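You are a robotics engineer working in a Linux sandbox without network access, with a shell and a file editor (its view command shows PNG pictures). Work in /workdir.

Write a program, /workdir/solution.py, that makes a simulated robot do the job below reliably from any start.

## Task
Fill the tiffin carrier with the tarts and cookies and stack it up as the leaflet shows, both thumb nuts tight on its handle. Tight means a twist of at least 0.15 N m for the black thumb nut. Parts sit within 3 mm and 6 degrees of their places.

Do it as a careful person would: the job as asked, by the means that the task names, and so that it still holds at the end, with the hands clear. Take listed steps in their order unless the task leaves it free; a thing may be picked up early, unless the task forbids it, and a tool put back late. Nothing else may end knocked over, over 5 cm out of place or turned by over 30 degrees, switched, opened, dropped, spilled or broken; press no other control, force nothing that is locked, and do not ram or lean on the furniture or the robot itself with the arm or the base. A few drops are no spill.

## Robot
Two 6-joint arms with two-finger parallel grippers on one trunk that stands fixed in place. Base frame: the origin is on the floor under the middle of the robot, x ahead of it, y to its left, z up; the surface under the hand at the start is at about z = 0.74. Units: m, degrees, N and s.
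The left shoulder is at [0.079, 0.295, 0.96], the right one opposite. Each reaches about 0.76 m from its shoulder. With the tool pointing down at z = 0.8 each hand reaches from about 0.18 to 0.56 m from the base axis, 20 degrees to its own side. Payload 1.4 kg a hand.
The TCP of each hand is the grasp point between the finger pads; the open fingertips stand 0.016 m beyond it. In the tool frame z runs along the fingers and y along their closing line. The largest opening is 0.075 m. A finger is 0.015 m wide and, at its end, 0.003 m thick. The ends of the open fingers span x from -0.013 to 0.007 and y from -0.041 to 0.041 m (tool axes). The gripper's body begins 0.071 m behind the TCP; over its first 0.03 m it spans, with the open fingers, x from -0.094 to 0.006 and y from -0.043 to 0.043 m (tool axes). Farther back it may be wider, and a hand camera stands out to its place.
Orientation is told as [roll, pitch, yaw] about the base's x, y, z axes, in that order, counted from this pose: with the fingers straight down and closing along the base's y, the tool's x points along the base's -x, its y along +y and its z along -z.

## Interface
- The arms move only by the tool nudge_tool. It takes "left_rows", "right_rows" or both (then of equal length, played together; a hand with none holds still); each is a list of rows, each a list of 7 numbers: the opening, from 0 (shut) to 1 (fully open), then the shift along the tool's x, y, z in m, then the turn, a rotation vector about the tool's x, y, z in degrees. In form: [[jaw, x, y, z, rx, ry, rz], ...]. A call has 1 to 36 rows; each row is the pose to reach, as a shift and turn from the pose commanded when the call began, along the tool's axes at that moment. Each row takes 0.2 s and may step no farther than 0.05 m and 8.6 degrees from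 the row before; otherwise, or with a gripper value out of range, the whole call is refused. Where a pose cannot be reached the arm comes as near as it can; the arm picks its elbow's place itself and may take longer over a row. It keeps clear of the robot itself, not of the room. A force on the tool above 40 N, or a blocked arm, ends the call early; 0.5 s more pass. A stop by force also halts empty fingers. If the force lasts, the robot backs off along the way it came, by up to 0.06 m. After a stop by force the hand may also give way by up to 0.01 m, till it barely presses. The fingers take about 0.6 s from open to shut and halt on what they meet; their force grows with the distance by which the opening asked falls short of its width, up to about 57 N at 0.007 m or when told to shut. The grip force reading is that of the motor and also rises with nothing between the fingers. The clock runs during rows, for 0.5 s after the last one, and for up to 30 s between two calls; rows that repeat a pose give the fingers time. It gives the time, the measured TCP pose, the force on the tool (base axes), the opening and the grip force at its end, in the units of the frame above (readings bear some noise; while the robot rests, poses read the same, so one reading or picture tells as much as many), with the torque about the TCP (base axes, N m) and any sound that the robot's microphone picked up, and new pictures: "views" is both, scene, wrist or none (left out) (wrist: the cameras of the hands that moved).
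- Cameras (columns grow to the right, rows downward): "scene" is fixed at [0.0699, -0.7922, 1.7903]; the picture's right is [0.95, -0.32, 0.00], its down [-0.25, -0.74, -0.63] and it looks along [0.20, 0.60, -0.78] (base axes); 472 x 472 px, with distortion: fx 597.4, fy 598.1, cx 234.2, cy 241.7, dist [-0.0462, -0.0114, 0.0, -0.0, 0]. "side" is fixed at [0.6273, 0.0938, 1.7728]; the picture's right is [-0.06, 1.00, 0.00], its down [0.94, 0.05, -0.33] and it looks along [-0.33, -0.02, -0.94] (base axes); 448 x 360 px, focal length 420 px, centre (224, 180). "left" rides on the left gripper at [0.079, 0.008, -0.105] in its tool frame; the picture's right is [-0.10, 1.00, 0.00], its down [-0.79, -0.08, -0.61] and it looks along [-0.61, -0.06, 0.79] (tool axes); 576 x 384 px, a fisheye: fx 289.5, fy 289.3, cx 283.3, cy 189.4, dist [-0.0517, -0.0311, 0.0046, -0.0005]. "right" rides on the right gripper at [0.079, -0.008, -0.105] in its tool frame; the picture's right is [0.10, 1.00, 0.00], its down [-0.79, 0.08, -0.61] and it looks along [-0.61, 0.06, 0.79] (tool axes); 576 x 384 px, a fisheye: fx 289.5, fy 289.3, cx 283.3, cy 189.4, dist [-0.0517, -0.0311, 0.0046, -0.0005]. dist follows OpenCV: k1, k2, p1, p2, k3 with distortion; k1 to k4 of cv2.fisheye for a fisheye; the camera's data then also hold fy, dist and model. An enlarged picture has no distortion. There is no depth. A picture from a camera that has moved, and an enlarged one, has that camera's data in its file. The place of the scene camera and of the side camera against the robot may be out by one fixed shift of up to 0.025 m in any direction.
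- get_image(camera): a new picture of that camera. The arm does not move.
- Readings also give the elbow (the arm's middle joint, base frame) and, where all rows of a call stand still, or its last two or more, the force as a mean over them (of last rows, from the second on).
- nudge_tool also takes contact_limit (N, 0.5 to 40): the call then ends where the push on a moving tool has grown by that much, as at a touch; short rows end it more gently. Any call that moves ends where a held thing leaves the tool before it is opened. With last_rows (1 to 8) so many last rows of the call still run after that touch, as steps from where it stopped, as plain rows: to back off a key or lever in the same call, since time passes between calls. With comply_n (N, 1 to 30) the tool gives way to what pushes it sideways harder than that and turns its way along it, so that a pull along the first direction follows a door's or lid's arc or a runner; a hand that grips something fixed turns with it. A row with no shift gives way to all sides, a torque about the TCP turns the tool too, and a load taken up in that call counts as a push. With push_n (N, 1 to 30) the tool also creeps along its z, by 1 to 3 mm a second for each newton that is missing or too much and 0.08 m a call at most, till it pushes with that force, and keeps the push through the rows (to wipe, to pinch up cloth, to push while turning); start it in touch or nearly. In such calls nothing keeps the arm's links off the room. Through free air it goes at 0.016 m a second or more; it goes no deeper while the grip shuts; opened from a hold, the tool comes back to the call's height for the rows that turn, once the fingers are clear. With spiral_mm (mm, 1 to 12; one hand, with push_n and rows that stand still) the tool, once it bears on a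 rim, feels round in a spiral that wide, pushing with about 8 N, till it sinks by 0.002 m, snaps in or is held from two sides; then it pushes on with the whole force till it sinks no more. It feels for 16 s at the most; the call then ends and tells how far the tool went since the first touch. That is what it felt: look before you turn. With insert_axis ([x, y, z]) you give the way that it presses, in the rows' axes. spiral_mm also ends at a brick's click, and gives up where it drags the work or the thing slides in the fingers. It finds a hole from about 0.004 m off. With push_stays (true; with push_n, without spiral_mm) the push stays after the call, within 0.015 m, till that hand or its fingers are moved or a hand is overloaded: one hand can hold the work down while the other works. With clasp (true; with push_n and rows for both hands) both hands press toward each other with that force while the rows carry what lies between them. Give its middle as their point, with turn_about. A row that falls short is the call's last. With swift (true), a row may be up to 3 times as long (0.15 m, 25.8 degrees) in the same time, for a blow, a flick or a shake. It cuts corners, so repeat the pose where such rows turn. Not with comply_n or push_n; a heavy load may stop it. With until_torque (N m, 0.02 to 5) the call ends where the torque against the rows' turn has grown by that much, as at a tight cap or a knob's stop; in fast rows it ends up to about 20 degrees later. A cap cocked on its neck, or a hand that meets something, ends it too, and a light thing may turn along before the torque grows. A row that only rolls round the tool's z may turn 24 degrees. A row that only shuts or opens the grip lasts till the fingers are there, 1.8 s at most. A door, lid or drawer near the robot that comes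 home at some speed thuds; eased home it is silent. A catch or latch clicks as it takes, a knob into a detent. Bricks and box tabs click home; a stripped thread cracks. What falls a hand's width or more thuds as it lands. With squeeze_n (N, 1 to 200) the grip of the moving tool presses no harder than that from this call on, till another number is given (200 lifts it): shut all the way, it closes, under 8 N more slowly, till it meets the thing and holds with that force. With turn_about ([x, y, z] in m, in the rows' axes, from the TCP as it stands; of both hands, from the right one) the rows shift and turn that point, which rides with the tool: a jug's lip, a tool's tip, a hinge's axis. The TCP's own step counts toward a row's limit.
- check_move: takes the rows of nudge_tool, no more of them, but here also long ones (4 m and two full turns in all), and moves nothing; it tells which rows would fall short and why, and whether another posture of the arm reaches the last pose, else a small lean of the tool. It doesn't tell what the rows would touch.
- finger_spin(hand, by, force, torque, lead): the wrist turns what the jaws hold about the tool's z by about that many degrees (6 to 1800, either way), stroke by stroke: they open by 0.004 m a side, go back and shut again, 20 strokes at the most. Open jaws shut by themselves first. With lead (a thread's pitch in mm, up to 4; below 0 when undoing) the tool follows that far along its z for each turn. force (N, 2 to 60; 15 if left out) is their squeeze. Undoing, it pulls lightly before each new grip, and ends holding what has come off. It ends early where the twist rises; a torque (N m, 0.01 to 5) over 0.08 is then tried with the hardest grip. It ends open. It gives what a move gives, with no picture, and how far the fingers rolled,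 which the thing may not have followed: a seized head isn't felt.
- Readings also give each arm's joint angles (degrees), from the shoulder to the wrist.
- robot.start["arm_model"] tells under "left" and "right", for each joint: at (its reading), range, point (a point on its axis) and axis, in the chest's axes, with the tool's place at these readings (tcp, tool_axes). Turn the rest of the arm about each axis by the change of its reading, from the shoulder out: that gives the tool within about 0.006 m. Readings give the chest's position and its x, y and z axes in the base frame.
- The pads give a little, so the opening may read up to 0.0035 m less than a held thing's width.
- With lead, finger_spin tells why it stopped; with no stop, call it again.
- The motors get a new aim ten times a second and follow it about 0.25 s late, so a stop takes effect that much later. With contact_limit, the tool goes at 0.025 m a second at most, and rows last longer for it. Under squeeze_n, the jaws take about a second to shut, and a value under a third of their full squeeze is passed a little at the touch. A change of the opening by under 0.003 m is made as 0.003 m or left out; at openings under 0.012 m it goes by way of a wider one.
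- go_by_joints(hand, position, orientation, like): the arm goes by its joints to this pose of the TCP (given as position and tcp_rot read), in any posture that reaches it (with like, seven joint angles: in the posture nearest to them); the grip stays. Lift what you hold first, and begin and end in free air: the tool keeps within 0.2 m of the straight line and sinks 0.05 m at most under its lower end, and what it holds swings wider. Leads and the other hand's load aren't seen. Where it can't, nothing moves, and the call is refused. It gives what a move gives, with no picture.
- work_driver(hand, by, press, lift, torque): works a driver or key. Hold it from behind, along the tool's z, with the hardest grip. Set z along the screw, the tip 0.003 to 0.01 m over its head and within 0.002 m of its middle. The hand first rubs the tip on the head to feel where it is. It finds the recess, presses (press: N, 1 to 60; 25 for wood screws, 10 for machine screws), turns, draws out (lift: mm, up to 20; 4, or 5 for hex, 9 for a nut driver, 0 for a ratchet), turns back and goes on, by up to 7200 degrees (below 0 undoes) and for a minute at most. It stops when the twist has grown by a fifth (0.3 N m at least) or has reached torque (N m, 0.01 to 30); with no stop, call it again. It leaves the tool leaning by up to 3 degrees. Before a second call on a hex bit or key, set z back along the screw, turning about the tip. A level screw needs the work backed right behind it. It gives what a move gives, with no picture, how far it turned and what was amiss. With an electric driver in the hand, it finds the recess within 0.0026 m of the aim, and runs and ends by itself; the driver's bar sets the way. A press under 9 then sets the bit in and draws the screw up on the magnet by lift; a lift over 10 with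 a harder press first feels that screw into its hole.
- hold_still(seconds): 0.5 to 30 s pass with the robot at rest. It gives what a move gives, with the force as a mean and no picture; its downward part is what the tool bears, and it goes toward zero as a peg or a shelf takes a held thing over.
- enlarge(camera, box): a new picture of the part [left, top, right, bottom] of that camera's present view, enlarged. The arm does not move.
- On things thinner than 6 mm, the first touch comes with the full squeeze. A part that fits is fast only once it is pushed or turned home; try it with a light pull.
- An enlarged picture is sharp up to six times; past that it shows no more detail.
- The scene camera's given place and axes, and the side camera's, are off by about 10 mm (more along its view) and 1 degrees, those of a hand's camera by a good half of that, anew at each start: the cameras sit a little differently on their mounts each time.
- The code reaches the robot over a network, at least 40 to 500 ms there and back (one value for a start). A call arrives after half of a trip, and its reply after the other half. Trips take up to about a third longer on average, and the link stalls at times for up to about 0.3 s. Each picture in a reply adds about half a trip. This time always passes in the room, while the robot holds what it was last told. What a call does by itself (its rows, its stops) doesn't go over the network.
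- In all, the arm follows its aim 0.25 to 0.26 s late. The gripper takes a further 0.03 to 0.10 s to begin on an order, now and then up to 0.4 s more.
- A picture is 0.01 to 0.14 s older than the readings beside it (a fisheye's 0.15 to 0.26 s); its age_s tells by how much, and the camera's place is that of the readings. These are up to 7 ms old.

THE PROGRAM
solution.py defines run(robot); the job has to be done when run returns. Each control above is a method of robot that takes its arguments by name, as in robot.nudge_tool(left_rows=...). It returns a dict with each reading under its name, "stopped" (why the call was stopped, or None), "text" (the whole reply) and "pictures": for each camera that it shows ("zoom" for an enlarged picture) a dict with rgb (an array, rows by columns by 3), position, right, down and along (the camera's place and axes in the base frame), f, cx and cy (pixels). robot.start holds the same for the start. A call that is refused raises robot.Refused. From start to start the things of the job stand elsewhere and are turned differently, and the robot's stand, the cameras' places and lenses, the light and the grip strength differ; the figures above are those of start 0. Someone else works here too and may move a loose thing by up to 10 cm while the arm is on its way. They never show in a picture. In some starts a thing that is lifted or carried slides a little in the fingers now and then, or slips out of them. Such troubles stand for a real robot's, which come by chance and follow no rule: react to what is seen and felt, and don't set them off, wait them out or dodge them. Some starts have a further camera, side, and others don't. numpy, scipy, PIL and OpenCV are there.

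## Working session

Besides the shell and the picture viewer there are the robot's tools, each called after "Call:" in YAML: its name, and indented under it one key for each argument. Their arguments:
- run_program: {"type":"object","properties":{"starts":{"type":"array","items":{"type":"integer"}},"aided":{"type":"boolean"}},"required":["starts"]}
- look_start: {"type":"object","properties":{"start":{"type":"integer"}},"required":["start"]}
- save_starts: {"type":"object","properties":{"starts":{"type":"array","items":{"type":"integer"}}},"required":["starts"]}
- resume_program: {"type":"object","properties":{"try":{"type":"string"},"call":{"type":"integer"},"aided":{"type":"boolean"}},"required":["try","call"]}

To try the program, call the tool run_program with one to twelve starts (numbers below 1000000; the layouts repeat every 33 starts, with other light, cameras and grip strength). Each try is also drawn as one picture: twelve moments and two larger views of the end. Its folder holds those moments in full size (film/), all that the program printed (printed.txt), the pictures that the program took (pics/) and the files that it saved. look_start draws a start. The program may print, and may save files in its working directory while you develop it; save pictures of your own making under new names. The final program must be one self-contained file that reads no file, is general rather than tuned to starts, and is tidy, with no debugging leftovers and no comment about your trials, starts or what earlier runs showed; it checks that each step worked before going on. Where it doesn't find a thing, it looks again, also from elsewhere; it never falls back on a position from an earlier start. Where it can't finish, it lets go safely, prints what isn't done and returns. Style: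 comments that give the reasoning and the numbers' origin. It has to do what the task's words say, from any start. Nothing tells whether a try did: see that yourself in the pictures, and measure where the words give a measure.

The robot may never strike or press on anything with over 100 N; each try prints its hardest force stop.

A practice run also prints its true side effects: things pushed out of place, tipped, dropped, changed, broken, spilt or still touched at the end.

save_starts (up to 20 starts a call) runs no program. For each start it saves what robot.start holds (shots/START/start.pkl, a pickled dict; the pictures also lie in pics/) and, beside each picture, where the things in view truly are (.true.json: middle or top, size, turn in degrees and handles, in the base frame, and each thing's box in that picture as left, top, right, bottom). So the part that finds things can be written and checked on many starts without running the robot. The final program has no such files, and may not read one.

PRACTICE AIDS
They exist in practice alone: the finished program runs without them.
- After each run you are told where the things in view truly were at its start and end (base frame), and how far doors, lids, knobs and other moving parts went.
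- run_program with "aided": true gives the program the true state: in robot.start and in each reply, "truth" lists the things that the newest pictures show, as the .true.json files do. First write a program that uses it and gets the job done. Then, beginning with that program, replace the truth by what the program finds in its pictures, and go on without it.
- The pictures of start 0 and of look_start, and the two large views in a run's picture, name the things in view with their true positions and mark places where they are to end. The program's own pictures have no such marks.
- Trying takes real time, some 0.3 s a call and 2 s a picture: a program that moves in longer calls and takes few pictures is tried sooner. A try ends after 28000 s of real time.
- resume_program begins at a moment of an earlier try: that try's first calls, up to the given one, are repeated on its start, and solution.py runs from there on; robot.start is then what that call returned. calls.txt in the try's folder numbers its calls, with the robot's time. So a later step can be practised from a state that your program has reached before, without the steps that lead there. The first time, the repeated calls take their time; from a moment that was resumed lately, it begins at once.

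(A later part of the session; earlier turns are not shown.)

```bash
cd /workdir; cat src/f_find.py
```

```text
# ---------------------------------------------------------------------------------------------
# Finding the parts. Nearly all of them are upright drums, so each picture is laid on a grid over
# the table and searched for their outlines: the far half of the top rim and the near half of the foot.
# ---------------------------------------------------------------------------------------------
CELL = 2 * MM
GRID_X, GRID_Y = np.arange(0.10, 0.86, CELL), np.arange(-0.56, 0.66, CELL)  # a little more than the hands reach
GROUND = grid(GRID_X, GRID_Y).reshape(len(GRID_X), len(GRID_Y), 2)
# Radius, and the heights of the foot and of the rim (mm). A pastry may stand on the table or on the board.
DRUMS = {"tier": [(55, 30, 30)], "disc": [(56, 2, 6)], "small": [(14, 2, 14), (14, 10, 22), (11.6, 6, 16)],
         "eye": [(9, 2, 6)]}


def ground(height):
    return np.dstack([GROUND, np.full(GROUND.shape[:2], TABLE + height)])


def cell_of(points):
    cells = np.round((np.asarray(points)[..., :2] - GROUND[0, 0]) / CELL).astype(int)
    return tuple(np.moveaxis(np.clip(cells, 0, np.array(GROUND.shape[:2]) - 1), -1, 0))


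def sees_well(view, points):
    """Shown, and from no more than 55 degrees off the vertical."""
    return view.shows(points) & (unit(view.eye - points)[..., 2] > 0.57)


# Log colour as redness, blueness (both against green) and brightness.
TINT = np.array([[1, 0, 1 / 3], [-1, -1, 1 / 3], [0, 1, 1 / 3]], np.float32)

# The parts' tints against the table, as measured in the hands' pictures.
TINTS = {"green": (-0.21, -0.18, -0.3), "yellow": (0.11, -0.39, -0.2), "pink": (0.28, 0.04, -0.1), "lid": (-0.28, 0.33, -0.1),
         "pineapple": (0.28, -0.66, -0.3), "chocolate": (0.18, -0.09, -0.7), "cashew": (0.33, -0.42, -0.3), "nut": (0.01, 0.01, -0.9)}
TIERS, PASTRIES = ("green", "yellow", "pink"), ("pineapple", "chocolate", "cashew")


def find_table_tint(arm, views):
    """Colours are judged against the bare table, which fills most of the middle of the room's picture."""
    points = ground(0)[::5, ::5].reshape(-1, 3)
    points = points[(abs(points[:, :2] - [0.5, 0.05]) < [0.2, 0.3]).all(1)]
    tints = np.concatenate([v.sample(v.log, v.project(points))[sees_well(v, points)] for v in views if v.arm is arm]) @ TINT
    usual = norm(tints[:, :2] - np.median(tints[:, :2], 0)) < 0.1
    arm.table_tint = np.median(tints[usual], 0)


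def tint_at(view, points):
    return view.sample(view.log, view.project(points)) @ TINT - view.arm.table_tint


def tint_of(views, points):
    """The middling tint of these points in the views that show them, or None."""
    tints = np.concatenate([tint_at(v, points)[sees_well(v, points)] for v in views])
    return np.median(tints, 0) if len(tints) >= len(points) / 3 else None


def ring(xy, radius, height, count=24):
    a = np.arange(count) * 2 * np.pi / count
    return np.c_[xy[0] + radius * np.cos(a), xy[1] + radius * np.sin(a), np.full(count, TABLE + height)]


def ground_edges(view, height):
    """For 8 directions across an edge, how clearly each cell lies on one at this height; and where that is seen."""
    points = ground(height)
    pixels, seen = view.project(points), sees_well(view, points)
    per_x, per_y = (d[seen] for d in np.gradient(pixels, axis=(0, 1)))
    column, row = np.round(pixels[seen]).astype(int).T
    maps, edges = view.edge_map(1.0), np.zeros((8, *seen.shape), np.uint8)
    for k in range(8):
        tangent = per_y * math.cos(k * np.pi / 8) - per_x * math.sin(k * np.pi / 8)
        edges[k][seen] = maps[np.round(np.arctan2(tangent[:, 0], -tangent[:, 1]) * 8 / np.pi).astype(int) % 8, row, column]
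    return edges, seen


def drum_scores(view, families):
    """For each family of drums and each cell: how much of such an outline shows there, and how much could."""
    levels = {z: ground_edges(view, z * MM) for z in {z for drums in families.values() for drum in drums for z in drum[1:]}}
    scores = {}
    for family, drums in families.items():
        found = []
        for radius, foot, rim in drums:
            count = 16 if radius < 20 else 48
            total, seen = np.zeros((2, *GROUND.shape[:2]), np.uint16)
            for a in np.arange(count) * 2 * np.pi / count:
                out = np.array([math.cos(a), math.sin(a)])
                far, k = (GRID_X[:, None] - view.eye[0]) * out[0] > (view.eye[1] - GRID_Y) * out[1], round(a * 8 / np.pi) % 8
                slide = tuple(np.round(-out * radius * MM / CELL).astype(int))
                total += np.where(far, np.roll(levels[rim][0][k], slide, (0, 1)), np.roll(levels[foot][0][k], slide, (0, 1)))
                seen += np.roll(levels[rim][1], slide, (0, 1))
            found.append(total / np.float32(255 * count))
        scores[family] = np.max(found, 0), seen / np.float32(count)
    return scores


def joint_scores(views, families):
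    sums = dict.fromkeys(families, 0)
    for view in views:
        for family, (total, seen) in drum_scores(view, families).items():
            sums[family] += np.array([total * seen, seen ** 2])
    return {family: shown / (showable + 0.2) for family, (shown, showable) in sums.items()}


def peaks(score, apart, least):
    """The places and heights of a map's summits, the highest first."""
    score, found = score.copy(), []
    while score.max() > least and len(found) < 60:
        i, j = np.unravel_index(score.argmax(), score.shape)
        found.append((GROUND[i, j], score[i, j]))
        cv2.circle(score, (int(j), int(i)), round(apart / CELL), 0, -1)
    return found


def coloured_parts(views, scores, least):
    """Where the tiers and the lid are: for each, the best outline of its size that has its hue all round."""
    found = {}
    for family, names, radius, height in (("tier", TIERS, 54.5, 22), ("disc", ["lid"], 42, 4)):
        for xy, _ in peaks(scores[family], 60 * MM, least):
            points = ring(xy, radius * MM, height * MM)
            tints = np.concatenate([tint_at(v, points)[sees_well(v, points), :2] for v in views])
            for name in names:
                alike = (unit(tints) @ unit(np.array(TINTS[name][:2])) > 0.95) & (norm(tints) > 0.1)
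                if alike.sum() > 0.5 * max(len(tints), len(points)):
                    found.setdefault(name, xy)
    return found


# How far the joints' readings (degrees) and the tool's place are off as a rule; the wrist is the worst.
ERROR_SPREAD = np.array([1.0, 1.0, 1.0, 3.5, 2.5, 2.5, 4 * MM, 4 * MM, 4 * MM])


def camera_motion(view):
    """How the camera moves (six numbers) with each of its arm's nine errors, these in units of their spread."""
    arm, errors, columns = view.arm, view.arm.errors, []
    for change in np.diag(ERROR_SPREAD) / 100:
        arm.set_errors(errors + change)
        columns.append(gap(view.T, arm.pose_at(view.angles) @ arm.mount) * 100)
    arm.set_errors(errors)
    return np.array(columns).T


def set_errors(arms, views, errors):
    for arm, own in zip(arms, errors.reshape(-1, 9)):
        arm.set_errors(own * ERROR_SPREAD)
    for view in views:
        view.T = view.arm.pose_at(view.angles) @ view.arm.mount


def landmarks(view):
    """Rows of pixel, height and kind for the drums that this one view shows beyond doubt."""
    scores = {family: total / np.maximum(seen, 0.85) for family, (total, seen) in drum_scores(view, DRUMS).items()}
    rows = []
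    for name, xy in coloured_parts([view], scores, 0.42).items():
        rows.append((*xy, TABLE + (4 if name == "lid" else 30) * MM, 1 + list(TINTS).index(name)))
        scores["small"][norm(GROUND - xy) < 85 * MM] = 0
    rows += [(*xy, TABLE + 11 * MM, 0) for xy, _ in peaks(scores["small"], 24 * MM, 0.6)]
    rows = np.array(rows).reshape(-1, 4)
    return np.c_[view.project(rows[:, :3]), rows[:, 2:]]


def align_views(arms, views):
    """Find the arms' errors as those with which all views put the landmarks in the same places."""
    for arm in arms:
        find_table_tint(arm, views)
    marks = [landmarks(view) for view in views]
    owner = np.concatenate([np.full(len(m), k) for k, m in enumerate(marks)])
    kind = np.concatenate(marks)[:, 3]
    pairs = (owner[:, None] != owner) & (kind[:, None] == kind)
    side = np.array([arms.index(views[k].arm) for k in owner])

    def places():
        points, motions = [], []
        for view, m in zip(views, marks):
            P, way, motion = view.on_level(m[:, :2], m[:, 2:3]), view.rays(m[:, :2]), camera_motion(view).T
            d = motion[:, :3] + np.cross(np.radians(motion[:, 3:]), (P - view.eye)[:, None])
            d = d[..., :2] - d[..., 2:] * (way[:, :2] / way[:, 2:])[:, None]  # back along the ray to its level
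            points.append(P[:, :2])
            motions.append(np.kron(np.eye(2)[arms.index(view.arm)], d.transpose(0, 2, 1)))
        return np.concatenate(points), np.concatenate(motions)

    def anneal(P, J, base, errors, allowed, widths):
        """Near landmarks are taken for the same one, ever more strictly, and drawn together."""
        for width in widths:
            now = P + J @ (errors - base)
            near = np.exp(-0.5 * (norm(now[:, None] - now) / width) ** 2) * allowed
            i, j = np.nonzero(near > 0.02)
            weight = np.sqrt(near[i, j] / (near.sum(1)[i] + 1))[:, None] / (0.5 * width + MM)
            A, b = ((J[i] - J[j]) * weight[..., None]).reshape(-1, 18), ((now[j] - now[i]) * weight).ravel()
            errors = errors + np.linalg.solve(A.T @ A + np.eye(18), A.T @ b - errors)
        return near.sum() - errors @ errors / 2, errors

    errors, (P, J) = np.zeros(18), places()
    for k in range(2):
        starts = [errors + np.kron(np.eye(2)[k], [0, 0, 0, a, b, 0, 0, 0, 0]) for a in span(1.5, 0.75) for b in span(1.5, 1.5)]
        own = pairs & (side[:, None] == k) & (side == k)
        errors[9 * k:9 * k + 9] = max((anneal(P, J, 0, e, own, np.geomspace(18, 5, 10) * MM) for e in starts),
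                                      key=lambda found: found[0])[1][9 * k:9 * k + 9]
    for widths in (np.geomspace(14, 5, 10), np.full(5, 4.0)):
        set_errors(arms, views, errors)
        errors = anneal(*places(), errors, errors, pairs, widths * MM)[1]
    set_errors(arms, views, errors)


def adjust(arms, views, things):
    """Refine the arms' errors and the things' places together, on all the edges in all the views."""
    rest = 18 + 6 * len(things)
    outlines = [(n, k, outline) for n, thing in enumerate(things) for view, outline in thing.outlines(good_views(thing, views))
                for k in [views.index(view)]]
    # Tall parts stand level on the table. A pastry may be on the board or lean on it. Each view has a little play of its own.
    loose = [[50 * MM, 50 * MM, *((5 * MM, 5, 5) if t.kind == "pastry" else (0.1 * MM, 0.05, 0.05)), 20] for t in things]
    spread = np.r_[np.ones(18), np.ravel(loose), np.tile([0.7 * MM] * 3 + [0.15] * 3, len(views))]
    x = np.zeros(len(spread))
    x[:18] = np.concatenate([arm.errors / ERROR_SPREAD for arm in arms])
    first = [thing.T for thing in things]
    for reach in (4, 4, 3, 3, 2.5, 2, 2, 1.5):
        H, g = np.diag(1 / spread ** 2), -x / spread ** 2
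        motions = [camera_motion(view) for view in views]
        for n, k, outline in outlines:
            thing, view = things[n], views[k]
            A, b, _ = edge_equations(view, thing.T, outline, pos(thing.T), reach * MM)
            lever = np.cross(np.eye(3), pos(thing.T) - view.eye).T * math.radians(1)
            own = -np.c_[A[:, :3], A[:, 3:] + A[:, :3] @ lever]  # the camera's move is the thing's, reversed
            A = np.c_[own @ motions[k], A, own]
            columns = np.r_[9 * arms.index(view.arm) + np.arange(9), 18 + 6 * n + np.arange(6), rest + 6 * k + np.arange(6)]
            H[np.ix_(columns, columns)] += A.T @ A / 4
            g[columns] += A.T @ b / 4
        x += np.linalg.solve(H, g)
        set_errors(arms, views, x[:18])
        for view, d in zip(views, x[rest:].reshape(-1, 6)):
            view.T = nudged(view.T, d)
        for thing, T, d in zip(things, first, x[18:rest].reshape(-1, 6)):
            thing.T = nudged(T, d)


def good_views(thing, views, most=14):
    corners = thing.corners()
    shown = [(sees_well(v, corners).mean() / norm(v.eye - thing.middle), v) for v in views if sees_well(v, corners).mean() > 0.4]
    return [v for _, v in sorted(shown, key=lambda s: -s[0])[:most]]


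def standing(name, kind, xy, views, yaws=range(0, 180, 15), shape=None, reach=4 * MM):
    """The part that stands on the table near xy, turned the way that suits its edges best, and its score."""
    steps = grid(span(reach, 2 * MM), span(reach, 2 * MM), [0], [0], [0], span(7.5, 2.5))
    best = Thing(name, kind, flat([*xy, TABLE]), shape), 0.0
    for yaw in yaws:
        thing = Thing(name, kind, flat([*xy, TABLE], yaw), shape)
        for d, score in search(thing.T, thing.outlines(good_views(thing, views, 4)), pos(thing.T), steps, 1.2 * MM, keep=1):
            if score > best[1]:
                best = thing.at(nudged(thing.T, d)), score
    return best


def share(views, height, test):
    """For each cell, the share of the views in which its tint at this height passes the test."""
    points = ground(height)
    seen = np.array([sees_well(v, points) for v in views])
    return (np.array([test(tint_at(v, points)) for v in views]) & seen).sum(0) / np.maximum(seen.sum(0), 1).astype(np.float32)


def disc(radius):
    return cv2.getStructuringElement(cv2.MORPH_ELLIPSE, (2 * round(radius / CELL) + 1,) * 2)


def is_grey(tint):
    """The bare table, in light or shade, and steel."""
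    return (norm(tint[..., :2]) < 0.09) & (tint[..., 2] > -0.55)


def is_wood(tint):
    return (tint[..., 0] > 0.12) & (tint[..., 1] < -0.6 * tint[..., 0]) & (tint[..., 1] > -2 * tint[..., 0])


def find_handles(views, eye_scores, free):
    """The handle has two eyes 132 mm apart and, between them and 50 mm up, a grip of brown wood."""
    brown = share(views, 50 * MM, lambda tint: tint[..., 0] > 0.1)
    brown = cv2.blur(cv2.morphologyEx(brown, cv2.MORPH_TOPHAT, disc(20 * MM)), (5, 5))  # wide stretches of wood drop out
    eye_scores = cv2.dilate(eye_scores, disc(CELL))
    yaws = np.arange(0, 180, 3)
    slides = np.round(np.c_[np.cos(np.radians(yaws)), np.sin(np.radians(yaws))] * ROD_X / CELL).astype(int)
    best, yaw_at = np.zeros((2, *brown.shape))
    for yaw, d in zip(yaws, slides):
        both = np.roll(eye_scores, d, (0, 1)) * np.roll(eye_scores, -d, (0, 1))
        best, yaw_at = np.maximum(best, both), np.where(both > best, yaw, yaw_at)
    return [standing("handle", "handle", xy, views, [yaw_at[cell_of(xy)]])
            for xy, _ in peaks(np.sqrt(best) * brown * free, 20 * MM, 0.1)[:12]]


def top_tint(views, xy):
    return tint_of(views, np.r_[ring(xy, 9 * MM, 14 * MM), ring(xy, 4 * MM, 14 * MM, 8)])


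def footprint(things, grow):
    mask = np.zeros(GROUND.shape[:2], np.uint8)
    for thing in things:
        cv2.fillConvexPoly(mask, cv2.convexHull(np.stack(cell_of(thing.balls())[::-1], -1).astype(np.int32)), 1)
    return cv2.dilate(mask, disc(grow)) > 0


def find_things(views, wanted, known=()):
    """The parts that these aligned views show on the table: the wanted large ones, and all small ones."""
    scores = joint_scores(views, DRUMS)
    for family in scores:
        scores[family][footprint(known, 3 * MM)] = 0
    things = [standing(name, "lid" if name == "lid" else "tier", xy, views)[0]
              for name, xy in coloured_parts(views, scores, 0.3).items() if name in wanted]
    # The true base and handle score about 0.48, their best look-alikes about 0.3.
    if "base" in wanted:
        steel = cv2.blur(share(views, BASE_HEIGHT, is_grey), (30, 30)) > 0.8
        places = peaks(scores["disc"] * steel * ~footprint(things, 0), 50 * MM, 0.2)[:6]
        things += best_of([standing("base", "base", xy, views) for xy, _ in places], 0.36)
    if "handle" in wanted:
        things += best_of(find_handles(views, scores["eye"], ~footprint([*things, *known], 0)), 0.36)
    # A small part stands by itself on the table or the board, unlike a print on a carton or a label.
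    floor = share(views, 0, lambda tint: is_grey(tint) | is_wood(tint))
    solid = np.concatenate([t.balls() for t in (*things, *known)] + [np.zeros((1, 4))])
    reached = np.min([norm(GROUND - view.arm.kin.waist[:2]) for view in views], 0) < 0.76
    for xy, score in peaks(scores["small"] * reached, 22 * MM, 0.48):
        tint = top_tint(views, xy)
        around = ring(xy, 26 * MM, 0)
        around = around[around[:, 0] >= min(BEAM_FACE + 0.02, xy[0])]  # the table ends about under the beam
        alone = floor[cell_of(around)].mean() > 0.5 and (norm(solid[:, :2] - xy) - solid[:, 3]).min() > 8 * MM
        if tint is not None and alone and not is_grey(tint):
            misfit, name = min((norm((tint - TINTS[n]) * [1, 1, 0.25]), n) for n in (*PASTRIES, "nut"))
            things.append(Thing(name, "nut" if name == "nut" else "pastry", flat([*xy, TABLE + (0 if name == "nut" else 3 * MM)])))
            things[-1].doubt = misfit + max(0.65 - score, 0)
    return things


def find_again(carrier, top, views):
    """The carrier, stacked up to top, at its last place or as far from it as a person would move it."""
    near = norm(GROUND - pos(carrier.T)[:2]) < 0.15
    score = joint_scores(views, {"carrier": [(56, 2, round(top / MM))]})["carrier"] * near
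    places = [pos(carrier.T)[:2]] + [xy for xy, _ in peaks(score, 30 * MM, 0.2)[:3]]
    return best_of([standing("base", "base", xy, views, shape=carrier.shape) for xy in places], 0.3)


def best_of(scored, least):
    return [thing for thing, score in sorted(scored, key=lambda s: -s[1])[:1] if score > least]


def columns(mask, height, ball):
    """Balls over the top and the sides of a prism with this footprint."""
    step = round(1.5 * ball / CELL)
    inner = cv2.erode(mask.astype(np.uint8), disc(ball))
    side = GROUND[(inner > cv2.erode(inner, disc(CELL)))][::2]
    rows = [np.c_[xy, np.full((len(xy), 2), [TABLE + z, ball])]
            for xy, z in [(GROUND[::step, ::step][inner[::step, ::step] > 0], height - ball)]
            + [(side, z) for z in np.arange(height - ball, 0, -1.5 * ball)]]
    return np.concatenate(rows)


def find_clutter(views, things):
    """Balls that fill the board and whatever else stands about, and the cells where the table is bare."""
    own = footprint(things, 12 * MM)
    wood = cv2.morphologyEx((share(views, BOARD_HEIGHT, is_wood) > 0.5).astype(np.uint8), cv2.MORPH_OPEN, disc(25 * MM))
    pieces, labels = cv2.connectedComponents(wood)
    board = np.zeros_like(wood)
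    for label in range(1, pieces):
        cells = np.argwhere(labels == label)
        if norm(GROUND[tuple(cells.T)].mean(0) - np.mean([pos(t.T)[:2] for t in things if t.kind == "pastry"], 0)) < 0.2:
            cv2.fillConvexPoly(board, cv2.boxPoints(cv2.minAreaRect(cells[:, ::-1].astype(np.float32))).round().astype(np.int32), 1)
    open_table = ~footprint(things, 30 * MM) & (GROUND[..., 0] > 0.27)  # nearer, the views may show the robot's dark stand

    def dark(tint):
        mask = (tint[..., 2] < -0.55) & (tint[..., 0] < 0.03) & open_table
        return cv2.morphologyEx(mask.astype(np.uint8), cv2.MORPH_CLOSE, disc(45 * MM)) > 0

    # The only tall thing among the parts is the dark printer. Its edges, where they are found, bound it better than its colour.
    tall = cv2.morphologyEx(((share(views, 40 * MM, dark) > 0.7) & ~own).astype(np.uint8), cv2.MORPH_OPEN, disc(25 * MM)) > 0
    dim = share(views, 60 * MM, lambda tint: (tint[..., 2] < -0.3) & (tint[..., 0] < 0.05)) * (GROUND[..., 0] > 0.27)
    places = [xy for xy, _ in peaks(cv2.blur(dim, (55, 55)), 0.07, 0.2)[:4]]
    for printer in best_of([standing("printer", "printer", xy, views, [0], reach=40 * MM) for xy in places], 0.5):
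        tall = tall & ~footprint([printer], 40 * MM) | footprint([printer], 2 * MM)
    # Between the parts' own places there is surely table, and neither its edge nor the leaflet.
    between = np.zeros_like(wood)
    cv2.fillConvexPoly(between, cv2.convexHull(np.argwhere(own)[:, ::-1].astype(np.int32)), 1)
    bare = (between > 0) & (board == 0) & (cv2.dilate(tall.astype(np.uint8), disc(20 * MM)) == 0)
    return np.r_[columns(board, BOARD_HEIGHT, 4 * MM), columns(tall, 72 * MM, 6 * MM)], board > 0, bare


def resting(thing, floor):
    """The thing, let down or raised till it touches this floor."""
    balls = thing.balls()
    return thing.at(raised(thing.T, floor - (balls[:, 2] - balls[:, 3]).min()))


# Bands round a small part (their radii and heights, and the surface's normal there, outward and upward)
# and each kind's hue on them: its underside, its wall, the rim of its top and the middle of its top.
BANDS = (np.arange(2, 10.1, 2), 0, 0, -1), (13.9, np.arange(2, 12.1, 2), 1, -0.14), (11, 19, 0.4, 1), (1.5, 20.3, 0, 1)
HUES = {"pineapple": ((0.15, -0.9), (0.15, -0.9), (0.24, -0.64), (0.55, -0.81)), "chocolate": ((0.27, -0.11),) * 4,
        "cashew": ((0.85, -0.03), (0.85, -0.03), (0.36, -0.49), (0.36, -0.49)), "nut": ((0.0, 0.0),) * 4}
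OUTWARD = np.array([turn(z=yaw)[:3, 0] for yaw in np.arange(32) * 360 / 32])


def band_points(thing, view, radii, heights, outward, upward):
    """A band's points (along it by across it), and which of them face the camera."""
    points = (np.reshape(radii, (-1, 1)) * OUTWARD[:, None] + np.reshape(heights, (-1, 1)) * UP) * MM
    points = apply(thing.T, points * thing.shape.high / SHAPES["pastry"].high)
    normals = unit(outward * OUTWARD + upward * UP) @ thing.T[:3, :3].T
    return points, view.shows(points) & (dot(normals[:, None], unit(view.eye - points)) > 0.3)


def icing_misfit(thing, view):
    """A chocolate tart is one brown all over, but for a thin white ring of 9.5 mm radius on its top."""
    def on_white_line(points):
        steps = 1.5 * MM * OUTWARD[::4] @ view.T[:3, :3].T
        around = tint_at(view, points[..., None, :] + steps)[..., 2]
        return tint_at(view, points)[..., 2] - np.maximum(around[..., :4], around[..., 4:]).min(-1) > 0.3

    points, facing = band_points(thing, view, np.arange(7, 12, 0.5), 19.8, 0.2, 1)
    missing = (facing.all(1) & ~on_white_line(points).any(1)).sum() / max(facing.all(1).sum(), 12)
    bare = np.concatenate([points[facing] for points, facing in (band_points(thing, view, *band) for band in BANDS[:2])])
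    return min(missing + (on_white_line(bare).sum() / 10 if len(bare) else 0), 1)


def likeness(thing, view):
    """How unlike its best name the thing's colours are (0 is a match, 0.5 another colour), and that name."""
    misfits = {name: [] for name in HUES if (name == "nut") == (thing.kind == "nut")}
    for k, band in enumerate(BANDS):
        points, facing = band_points(thing, view, *band)
        if facing.mean() > 0.1:
            hues = tint_at(view, points[facing])[:, :2]
            hue = np.median(hues, 0)
            mottle = 2 * norm(hues - hue).mean() if k == 0 else 0  # unlike any top, an underside is plain
            for name in misfits:
                misfits[name].append(norm(hue - HUES[name][k]) / (norm(HUES[name][k]) + 0.3) + mottle)
    misfit, name = min((np.mean(found or 1.0), name) for name, found in misfits.items())
    return misfit + (0.4 * icing_misfit(thing, view) if name == "chocolate" else 0), name


def examine(thing, view, others=()):
    """How a small part near thing's place lies: upright, leaning, on its side or upside down.

    Gives the part as seen, a score (0.6 for a true part, under 0.3 for anything else) and its lead over any other way up.
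    """
    tries, middle = [], thing.middle
    steps = steps_around(view, middle, 15 * MM, 5 * MM, 1.25 * MM)
    for tilt, ways in ((0, 1), (26, 8), (82, 16), (155, 6), (180, 1)):
        for yaw in np.arange(ways) * 360 / ways:
            guess = thing.at(flat(middle, yaw) @ turn(y=tilt) @ shift(*-thing.shape.middle))
            for d, score in search(guess.T, guess.outlines([view], others), middle, steps, 0.7 * MM, keep=1):
                guess = guess.at(nudged(guess.T, d))
                tries.append((score + (tilt in (0, 180)) - 0.3 * likeness(guess, view)[0], guess))
    fits = []
    for _, guess in sorted(tries, key=lambda t: -t[0])[:9]:
        guess.T, support = fit(guess, [view], [4 * MM] * 3 + [8] * 3, others)
        misfit, guess.name = likeness(guess, view)
        fits.append((support - 0.6 * misfit, guess))
    score, best = max(fits, key=lambda f: f[0])
    return best, score, score - max([s for s, other in fits if other.T[:3, 2] @ best.T[:3, 2] < 0.8], default=0.0)
```

```bash
cd /workdir; cat src/k_nuts.py; cat dev/hook1.py; cat dev/x15.py
```

```text
# ---------------------------------------------------------------------------------------------
# The nuts. Each hand turns the nut on its own side, in strokes about the rod with the fingers
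# tilted, so that the hand passes over the handle and stays in its own half.
# ---------------------------------------------------------------------------------------------
NUT_OPENING = 32 * MM
NUT_SEAT = shift(ROD_X, 0, LEVELS["nut"])
STROKE_STEP = 7.5
PITCH = 1 * MM  # as measured: six turns take a nut from the top of the thread to its seat
# Twists as read (N m). A free nut reads 0.05, for the joints' friction, give or take 0.025. A light grip of 12 N
# slips at 0.15, before the carrier would turn along. Tight is the task's 0.15 beyond free, and as much again to be safe.
LIGHT, HARD, SNUG, TIGHT = 12, 45, 0.125, 0.31


def stroke_table():
    """For each tilt, the tool's poses round a nut, clockwise, and which of them clear the handle and the other hand."""
    shape = stack_on(stack_on(SHAPES["base"], "lid", shift(z=LEVELS["lid"])), "handle", shift(z=LEVELS["handle"]))
    balls, hand, table = shape.balls[norm(shape.balls[:, :2] - [ROD_X, 0]) > 13 * MM], Gripper.at(NUT_OPENING), {}
    for tilt in (35, 42, 50, 60):
        poses = np.array([Grasp((0, 0, 12), yaw, tilt, 6.5, 0, 0).T for yaw in np.arange(360, 0, -STROKE_STEP)])
        table[tilt] = poses, np.array([hand.clearance(T, balls) > 3 * MM and apply(T, hand.corners)[:, 0].min() > 6 * MM
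                                       for T in NUT_SEAT @ poses])
    return table


STROKES = stroke_table()


def own_end(arm, T):
    """The carrier's pose T, turned by half if need be, so that this arm's rod is on its x axis."""
    return T if (T[1, 0] > 0) == (arm.side == "left") else T @ turn(z=180)


def best_stroke(arm, T):
    """The tool's poses, in the nut's frame, along the best stroke on a carrier at T; and its length in degrees."""
    best = 0, []
    for tilt, (poses, clear) in STROKES.items():
        world = own_end(arm, T) @ NUT_SEAT @ poses
        run = []
        for pose, ok in zip(poses, clear & (np.minimum(arm.margin(world), arm.margin(raised(world, 0.025))) > 6)):
            run = run + [pose] if ok else []
            # Past 100 degrees a stroke gains little, and a steep hand sees and feels better than a flat one.
            worth = min(STROKE_STEP * (len(run) - 1), 100) * (1 - tilt / 100)
            if worth > best[0]:
                best = worth, run
    return best[1]


class Fastener(Stacker):
    def __init__(self, robot):
        super().__init__(robot)
        self.nuts = {}  # for each arm, the height of its nut on the rod
        self.seated = self.tight = False

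    def stroke_length(self, T):
        return STROKE_STEP * (min(len(best_stroke(arm, T)) for arm in self.arms) - 1)

    def seat_base(self):
        """A hand can't turn a nut that lies far off behind the handle, so such a base is first set nearer and crosswise."""
        base = self.carrier
        present = self.stroke_length(base.T)
        if present >= 60 and base.T[0, 3] < 0.55:
            self.seated = True
            return
        takes, best = self.takes(base, base.T), Move()
        for cost, place in self.free_places(base, {90 + d: (d / 15) ** 2 for d in span(30, 5)}, 12):
            if self.stroke_length(place) >= min(present + 15, 60):
                best = min(best, self.best_move(base, takes, place @ SYMMETRIES["base"], HOVER, cost), key=lambda m: m.cost)
        if best.arm:
            self.pick(base, best)
            self.put_down(best.arm, best.end)
            if not self.look_at_part(best.arm, base):
                raise Lost("the base is not where it was set down")
        self.seated = True

    def nut_of(self, arm):
        return Thing("nut", "nut", own_end(arm, self.carrier.T) @ shift(ROD_X, 0, self.nuts[arm]))

    def things(self, but=None):
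        return super().things(but) + [self.nut_of(arm) for arm in self.nuts]

    def start_nut(self):
        """Slip a nut over a free rod, down to where the thread begins."""
        seats = {arm: inv(self.carrier.T) @ own_end(arm, self.carrier.T) @ NUT_SEAT for arm in self.arms if arm not in self.nuts}
        arm, place = self.fetch("nut", list(seats.values()), ROD_TOP - LEVELS["nut"] + BERTH)
        owner, thing = min(seats, key=lambda a: norm(pos(seats[a]) - pos(place))), arm.load
        self.thread(arm, place)
        self.let_go(arm)
        self.loose.remove(thing)
        self.nuts[owner] = ROD_TOP - 8 * MM  # it slides on so far
        if not self.look_at_nut(arm, owner) or self.nuts[owner] > ROD_TOP - 3 * MM:
            del self.nuts[owner]
            raise Lost("the nut did not stay on its rod")

    def look_at_nut(self, arm, owner):
        """Measure how high the owner's nut is on its rod, and tell whether it is there at all."""
        view = self.look_at_carrier(arm, self.nut_of(owner))
        nut = self.nut_of(owner)
        seen = refit(nut, view, [0.4, 0.4, 3, 0.3, 0.3, 0.3], grid([0], [0], span(8 * MM, 0.5 * MM), [0], [0], [0]), [self.carrier])
        self.nuts[owner] = (inv(self.carrier.T) @ nut.T)[2, 3]
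        return seen

    def stroke_poses(self, arm, most):
        """The middle part, most degrees long at the most, of the best stroke on this arm's nut."""
        run = best_stroke(arm, self.carrier.T)
        if len(run) < 3:
            raise Failed("the %s hand cannot turn its nut" % arm.side)
        count = min(len(run), 1 + round(most / STROKE_STEP))
        return [self.nut_of(arm).T @ T for T in run[(len(run) - count) // 2:][:count]]

    def straddle(self, arm, most):
        """Set the open fingers about the arm's nut at the beginning of a stroke, and give the stroke."""
        first = self.stroke_poses(arm, most)[0]
        d = gap(arm.T, first)
        if norm(d[:3]) > 8 * MM or norm(d[3:]) > 12:
            self.route(arm, raised(first, 25 * MM), NUT_OPENING)
            self.look_at_nut(arm, arm)
            arm.follow([self.stroke_poses(arm, most)[0]], pace=0.008, rest=0, shake=True)
        if not self.look_at_nut(arm, arm):
            raise Failed("the nut is not to be seen on its rod")
        poses = self.stroke_poses(arm, most)
        arm.follow([poses[0]], pace=0.008, rest=0, shake=True)
        arm.settle(poses[0], within=0.8 * MM, tries=2)
        return poses

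    @staticmethod
    def twist(arm):
        return arm.reply[arm.side + "_ft_torque"][2]

    def run_down(self):
        """Spin the nuts down with a light grip till they are snug.

        One nut seated well ahead of the other would tip the lid up at the other rod, so the higher one goes next.
        """
        last_turns = dict.fromkeys(self.arms, 0.0)  # made where the seat seems less than a turn away
        for _ in range(60):
            arm = max((arm for arm in self.arms if last_turns[arm] < 2), key=self.nuts.get, default=None)
            if not arm:
                return
            poses = self.straddle(arm, 100)
            turns, free_turns = STROKE_STEP * (len(poses) - 1) / 360, (self.nuts[arm] - LEVELS["nut"]) / PITCH - 0.8
            for _ in range(np.clip(int(free_turns / turns), 1, 4)):
                arm.opening = 0
                arm.play_poses(poses[0], poses + poses[-1:] * 2, squeeze_n=LIGHT)
                if free_turns < 0:
                    last_turns[arm] += 2 if self.twist(arm) > SNUG else turns
                arm.opening = NUT_OPENING
                arm.play_poses(poses[-1], poses[::-1])
                self.nuts[arm] -= turns * PITCH
        raise Failed("the nuts do not go down their threads")

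    def hold_nut(self, arm):
        """Take hold of the arm's nut at the beginning of a short stroke, and give the stroke."""
        poses = self.straddle(arm, 55)
        arm.grip(0, squeeze_n=LIGHT)
        if abs(arm.width - 22.5 * MM) > 3 * MM:
            raise Failed("the %s hand did not close on its nut" % arm.side)
        return poses

    def wrench(self, arm, poses):
        """Turn the held nut step by step along the stroke, let go of it, and tell whether it came tight."""
        arm.grip(0, squeeze_n=HARD)
        for k in range(1, len(poses)):
            arm.play_poses(poses[k - 1], [poses[k]] * 3)
            tight = self.twist(arm) > TIGHT
            if tight:
                break
        arm.play_poses(poses[k], [poses[k - 1]] * 2)  # the wrist is wound up by more than this step
        arm.opening = NUT_OPENING
        arm.play_poses(poses[k - 1], poses[k - 1:k] * 2 + poses[k - 1::-1])
        return tight

    def tighten(self):
        """Tighten each nut while the other hand holds the carrier by the other; then try the first one again."""
        strokes = {arm: self.hold_nut(arm) for arm in self.arms}
        for arm in (*self.arms, self.arms[0]):
            for _ in range(8):
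                tight = self.wrench(arm, strokes[arm])
                strokes[arm] = self.hold_nut(arm)
                if tight:
                    break
            else:
                raise Failed("the %s nut does not come tight" % arm.side)
        for arm in self.arms:
            arm.grip(NUT_OPENING)
            arm.follow([raised(arm.T, 25 * MM)], pace=0.01)

    def fasten(self):
        for arm in self.arms:
            self.park(arm)
        self.run_down()
        self.tighten()
        self.tight = True
# ---- development only: logging and checkpoints ----
import os, glob, builtins
VERBOSE = False
RESUME = None
LOG = open('log.txt', 'w')
def log(*a): builtins.print(*a, file=LOG); LOG.flush()
_print = builtins.print
def print(*a, **k): log(*a)
def f1(x): return ' '.join('%.1f' % v for v in np.ravel(x))
CUR = {}
def make(robot):
    if RESUME:
        J, n, start = pickle.load(open(RESUME, 'rb')); spy = Spy(robot, start, n)
        for a in J.arms: a.robot = spy; a.take(robot.start)
    else:
        J = Job(Spy(robot))
    CUR['J'] = J; return J
def checkpoint(J):
    spy = J.arms[0].robot; keep = [(a.robot, a.reply) for a in J.arms]
    for a in J.arms: a.robot = None; a.reply = None
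    try: open('ck_%04d.pkl' % spy.n, 'wb').write(dumps((J, spy.n, spy.start)))
    finally:
        for a, (r, q) in zip(J.arms, keep): a.robot = r; a.reply = q
import io, sys, types
_mod = types.ModuleType('sol'); sys.modules['sol'] = _mod
for _k, _c in list(globals().items()):
    if isinstance(_c, type) and _c.__module__ == Thing.__module__ and _k != 'Thing': _c.__module__ = 'sol'; setattr(_mod, _k, _c)
Thing.__module__ = 'sol'; _mod.Thing = Thing
dumps = pickle.dumps
def N(): return CUR['J'].arms[0].robot.n
_fit = fit
def fit(thing, views, spread, others=(), steps=None, blur=0.7 * MM):
    T, s = _fit(thing, views, spread, others, steps, blur); CUR['fit'] = T, s; return T, s
_refit = refit
def refit(thing, view, spread, steps, others=()):
    T0 = thing.T; ok = _refit(thing, view, spread, steps, others); T, s = CUR['fit']
    log('   %d fit %s %.2f d %s%s' % (N(), thing.name, s, f1(d6(T0, T)), '' if ok else '  FAILED'))
    tr = CUR['J'].arms[0].robot.last.get('truth'); C = CUR['J'].carrier
    if tr and thing.kind == 'pastry':
        tr = tr['things'] if isinstance(tr, dict) else tr
        base = [t for t in tr if 'base' in t['name']]; m = apply(T, [0, 0, .0107])
        if base: CUR['base'] = np.array(base[0]['centre']) - [0, 0, .063]
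        if 'base' in CUR and norm(m[:2] - pos(C.T)[:2]) < .07:
            e = min(((m - pos(C.T)) - (np.array(t['centre']) - CUR['base']) for t in tr), key=norm); w = unit(m - view.eye)
            log('        vs truth %s along %.1f' % (f1(e * 1000), e @ w * 1000))
    view.drawn = getattr(view, 'drawn', []) + [thing.at(T)]
    overlay(view, view.drawn[-3:], '%04d' % N())
    return ok
_examine = examine
def examine(thing, view, others=()):
    t0 = time.time(); r = _examine(thing, view, others); overlay(view, [r[0]], '%04d' % N())
    d = dict(view.__dict__, arm=types.SimpleNamespace(table_tint=view.arm.table_tint), edge_maps={}, log=None, drawn=[])
    open('e_%04d_%d.pkl' % (N(), len(glob.glob('e_%04d*' % N()))), 'wb').write(dumps((thing, d, others, r)))
    log('   %d examine %s doubt %.2f -> %s lean %.0f score %.2f lead %.2f d %s (%.1fs)' % (N(), thing.name, thing.doubt, r[0].name, lean(r[0].T), r[1], r[2], f1((r[0].middle - thing.middle) * 1000), time.time() - t0)); return r
def wrap_method(cls, name, before=None, after=None):
    f = getattr(cls, name)
    def g(s, *a, **k):
        if before: before(s, *a, **k)
        t0 = time.time(); r = f(s, *a, **k); CUR['dt'] = time.time() - t0
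        if after: after(s, r, *a, **k)
        return r
    setattr(cls, name, g)
_follow = Arm.follow
def follow(a, path, *p, **k):
    r = _follow(a, path, *p, **k); d = d6(path[-1] @ shift(*TIP), a.T @ shift(*TIP))
    CALLS.write('      follow %s off %s\n' % ('shake' if k.get('shake') else '', f1(d))); return r
Arm.follow = follow
def yt(T): return 'yaw %.0f tilt %.0f' % (heading(np.cross(T[:3, 1], UP)), math.degrees(math.atan2(T[:3, 2] @ unit(np.cross(T[:3, 1], UP)), -T[2, 2])))
wrap_method(Handler, 'pick', lambda s, t, m: log(' %d pick %s at %s lean %.0f %s cost %.1f %s -> %s' % (N(), t.name, f1(pos(t.T) * 1000), lean(t.T), m.arm.side, m.cost, yt(m.start @ m.grasp.T), m.end is not None and '%s lean %.0f %s' % (f1(pos(m.end) * 1000), lean(m.end), yt(m.end @ m.grasp.T)))))
wrap_method(Arm, 'grip', None, lambda a, r, o, *p, **k: log('   %d grip %.1f -> %.1f F %.1f' % (N(), o * 1000, a.width * 1000, a.reply[a.side + '_grip_force'])))
wrap_method(Handler, 'refit_load', None, lambda s, r, a, v, *p, **k: log('      in hand', f1(d6(inv(a.grasp.T), a.held))))
wrap_method(Stacker, 'misses', None, lambda s, r, t, p: log('      misses', f1(r * 1000)))
def inside_truth(J):
    tr = J.arms[0].robot.last.get('truth')
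    if not tr: return ''
    tr = tr['things'] if isinstance(tr, dict) else tr
    base = [t for t in tr if 'base' in t['name']]
    if not base: return 'no base of %d' % len(tr)
    B = inv(flat(base[0]['centre'], base[0]['yaw'])); P = [apply(B, t['centre']) * 1000 for t in tr if 'tart' in t['name'] or 'cookie' in t['name']]
    return 'TRUE base %s %s offs %s' % (base[0]['centre'][:2], base[0]['yaw'], f1([norm(abs(p[:2]) - 22.3) for p in P if norm(p[:2]) < 55]))
wrap_method(Fastener, 'look_at_nut', None, lambda s, r, a, o: log('      nut %s %.2f carrier %s %s' % (o.side, s.nuts[o] * 1000, f1(p6(s.carrier.T)), inside_truth(s))))
wrap_method(Stacker, 'look_at_work', None, lambda s, r, a: a.load.kind != 'pastry' and log('      ', inside_truth(s)))
wrap_method(Job, 'stroke_poses', None, lambda s, r, a, m: CUR.__setitem__('stroke', '%s %s .. %s' % (a.side, yt(r[0]), yt(r[-1]))))
wrap_method(Job, 'straddle', None, lambda s, r, a, m: log('    stroke', CUR['stroke']))
_tw = Job.twist
def twist(arm): r = _tw(arm); log('      twist %s %.3f w %.1f %s F %s' % (arm.side, r, arm.width * 1000, yt(arm.T), f1(arm.reply[arm.side + '_ft_force']))); return r
Job.twist = staticmethod(twist)
wrap_method(Room, 'take_stock', None, lambda s, r, f: log(' stock', f1(p6(s.carrier.T)[[0, 1, 5]]), '; '.join('%s %s %.2f' % (t.name, f1(pos(t.T) * 1000), t.doubt) for t in s.loose)))
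wrap_method(Handler, 'let_go', lambda s, a: a.load.kind == 'pastry' and s.in_carrier(a.load) and log('      SET %s %s %s' % (a.load.name, f1(pos(inv(s.carrier.T) @ a.load.T) * 1000), yt(a.T))))
wrap_method(Job, 'put_in', None, lambda s, r, *a: s.filling and log('      AFTER', f1(pos(s.filling[-1]) * 1000)))
for _n in ('put_in', 'stack', 'review', 'start_nut', 'run_down', 'seat_base', 'first_survey', 'recover', 'tighten'):
    wrap_method(Job, _n, (lambda n: lambda s, *a, **k: (checkpoint(s) if n != 'first_survey' else 0, log('=====', n, [x for x in a if isinstance(x, str)], N())))(_n))
wrap_method(Job, 'review', None, lambda s, r, *a: log('   filling', ' | '.join(f1(pos(T) * 1000) for T in s.filling), ' off:', ' | '.join(f1(pos(inv(s.carrier.T) @ t.T) * 1000) for t in s.loose if s.in_carrier(t))))
def print(*a, **k):
    log(*a)
    if str(a[0]).startswith(('Setback', 'Not done', 'The carrier')): _print(N(), *a)
def run(robot):
    job, troubles = make(robot), (Failed, robot.Refused)
    if globals().get('BEFORE'): BEFORE(job)
    job.do(troubles)
    job.withdraw(troubles)
    undone = [words for words, _ in job.open_steps()]
    print("Not done: %s." % ", ".join(undone) if undone else "The carrier is filled and stacked, and both nuts are tight.")
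```

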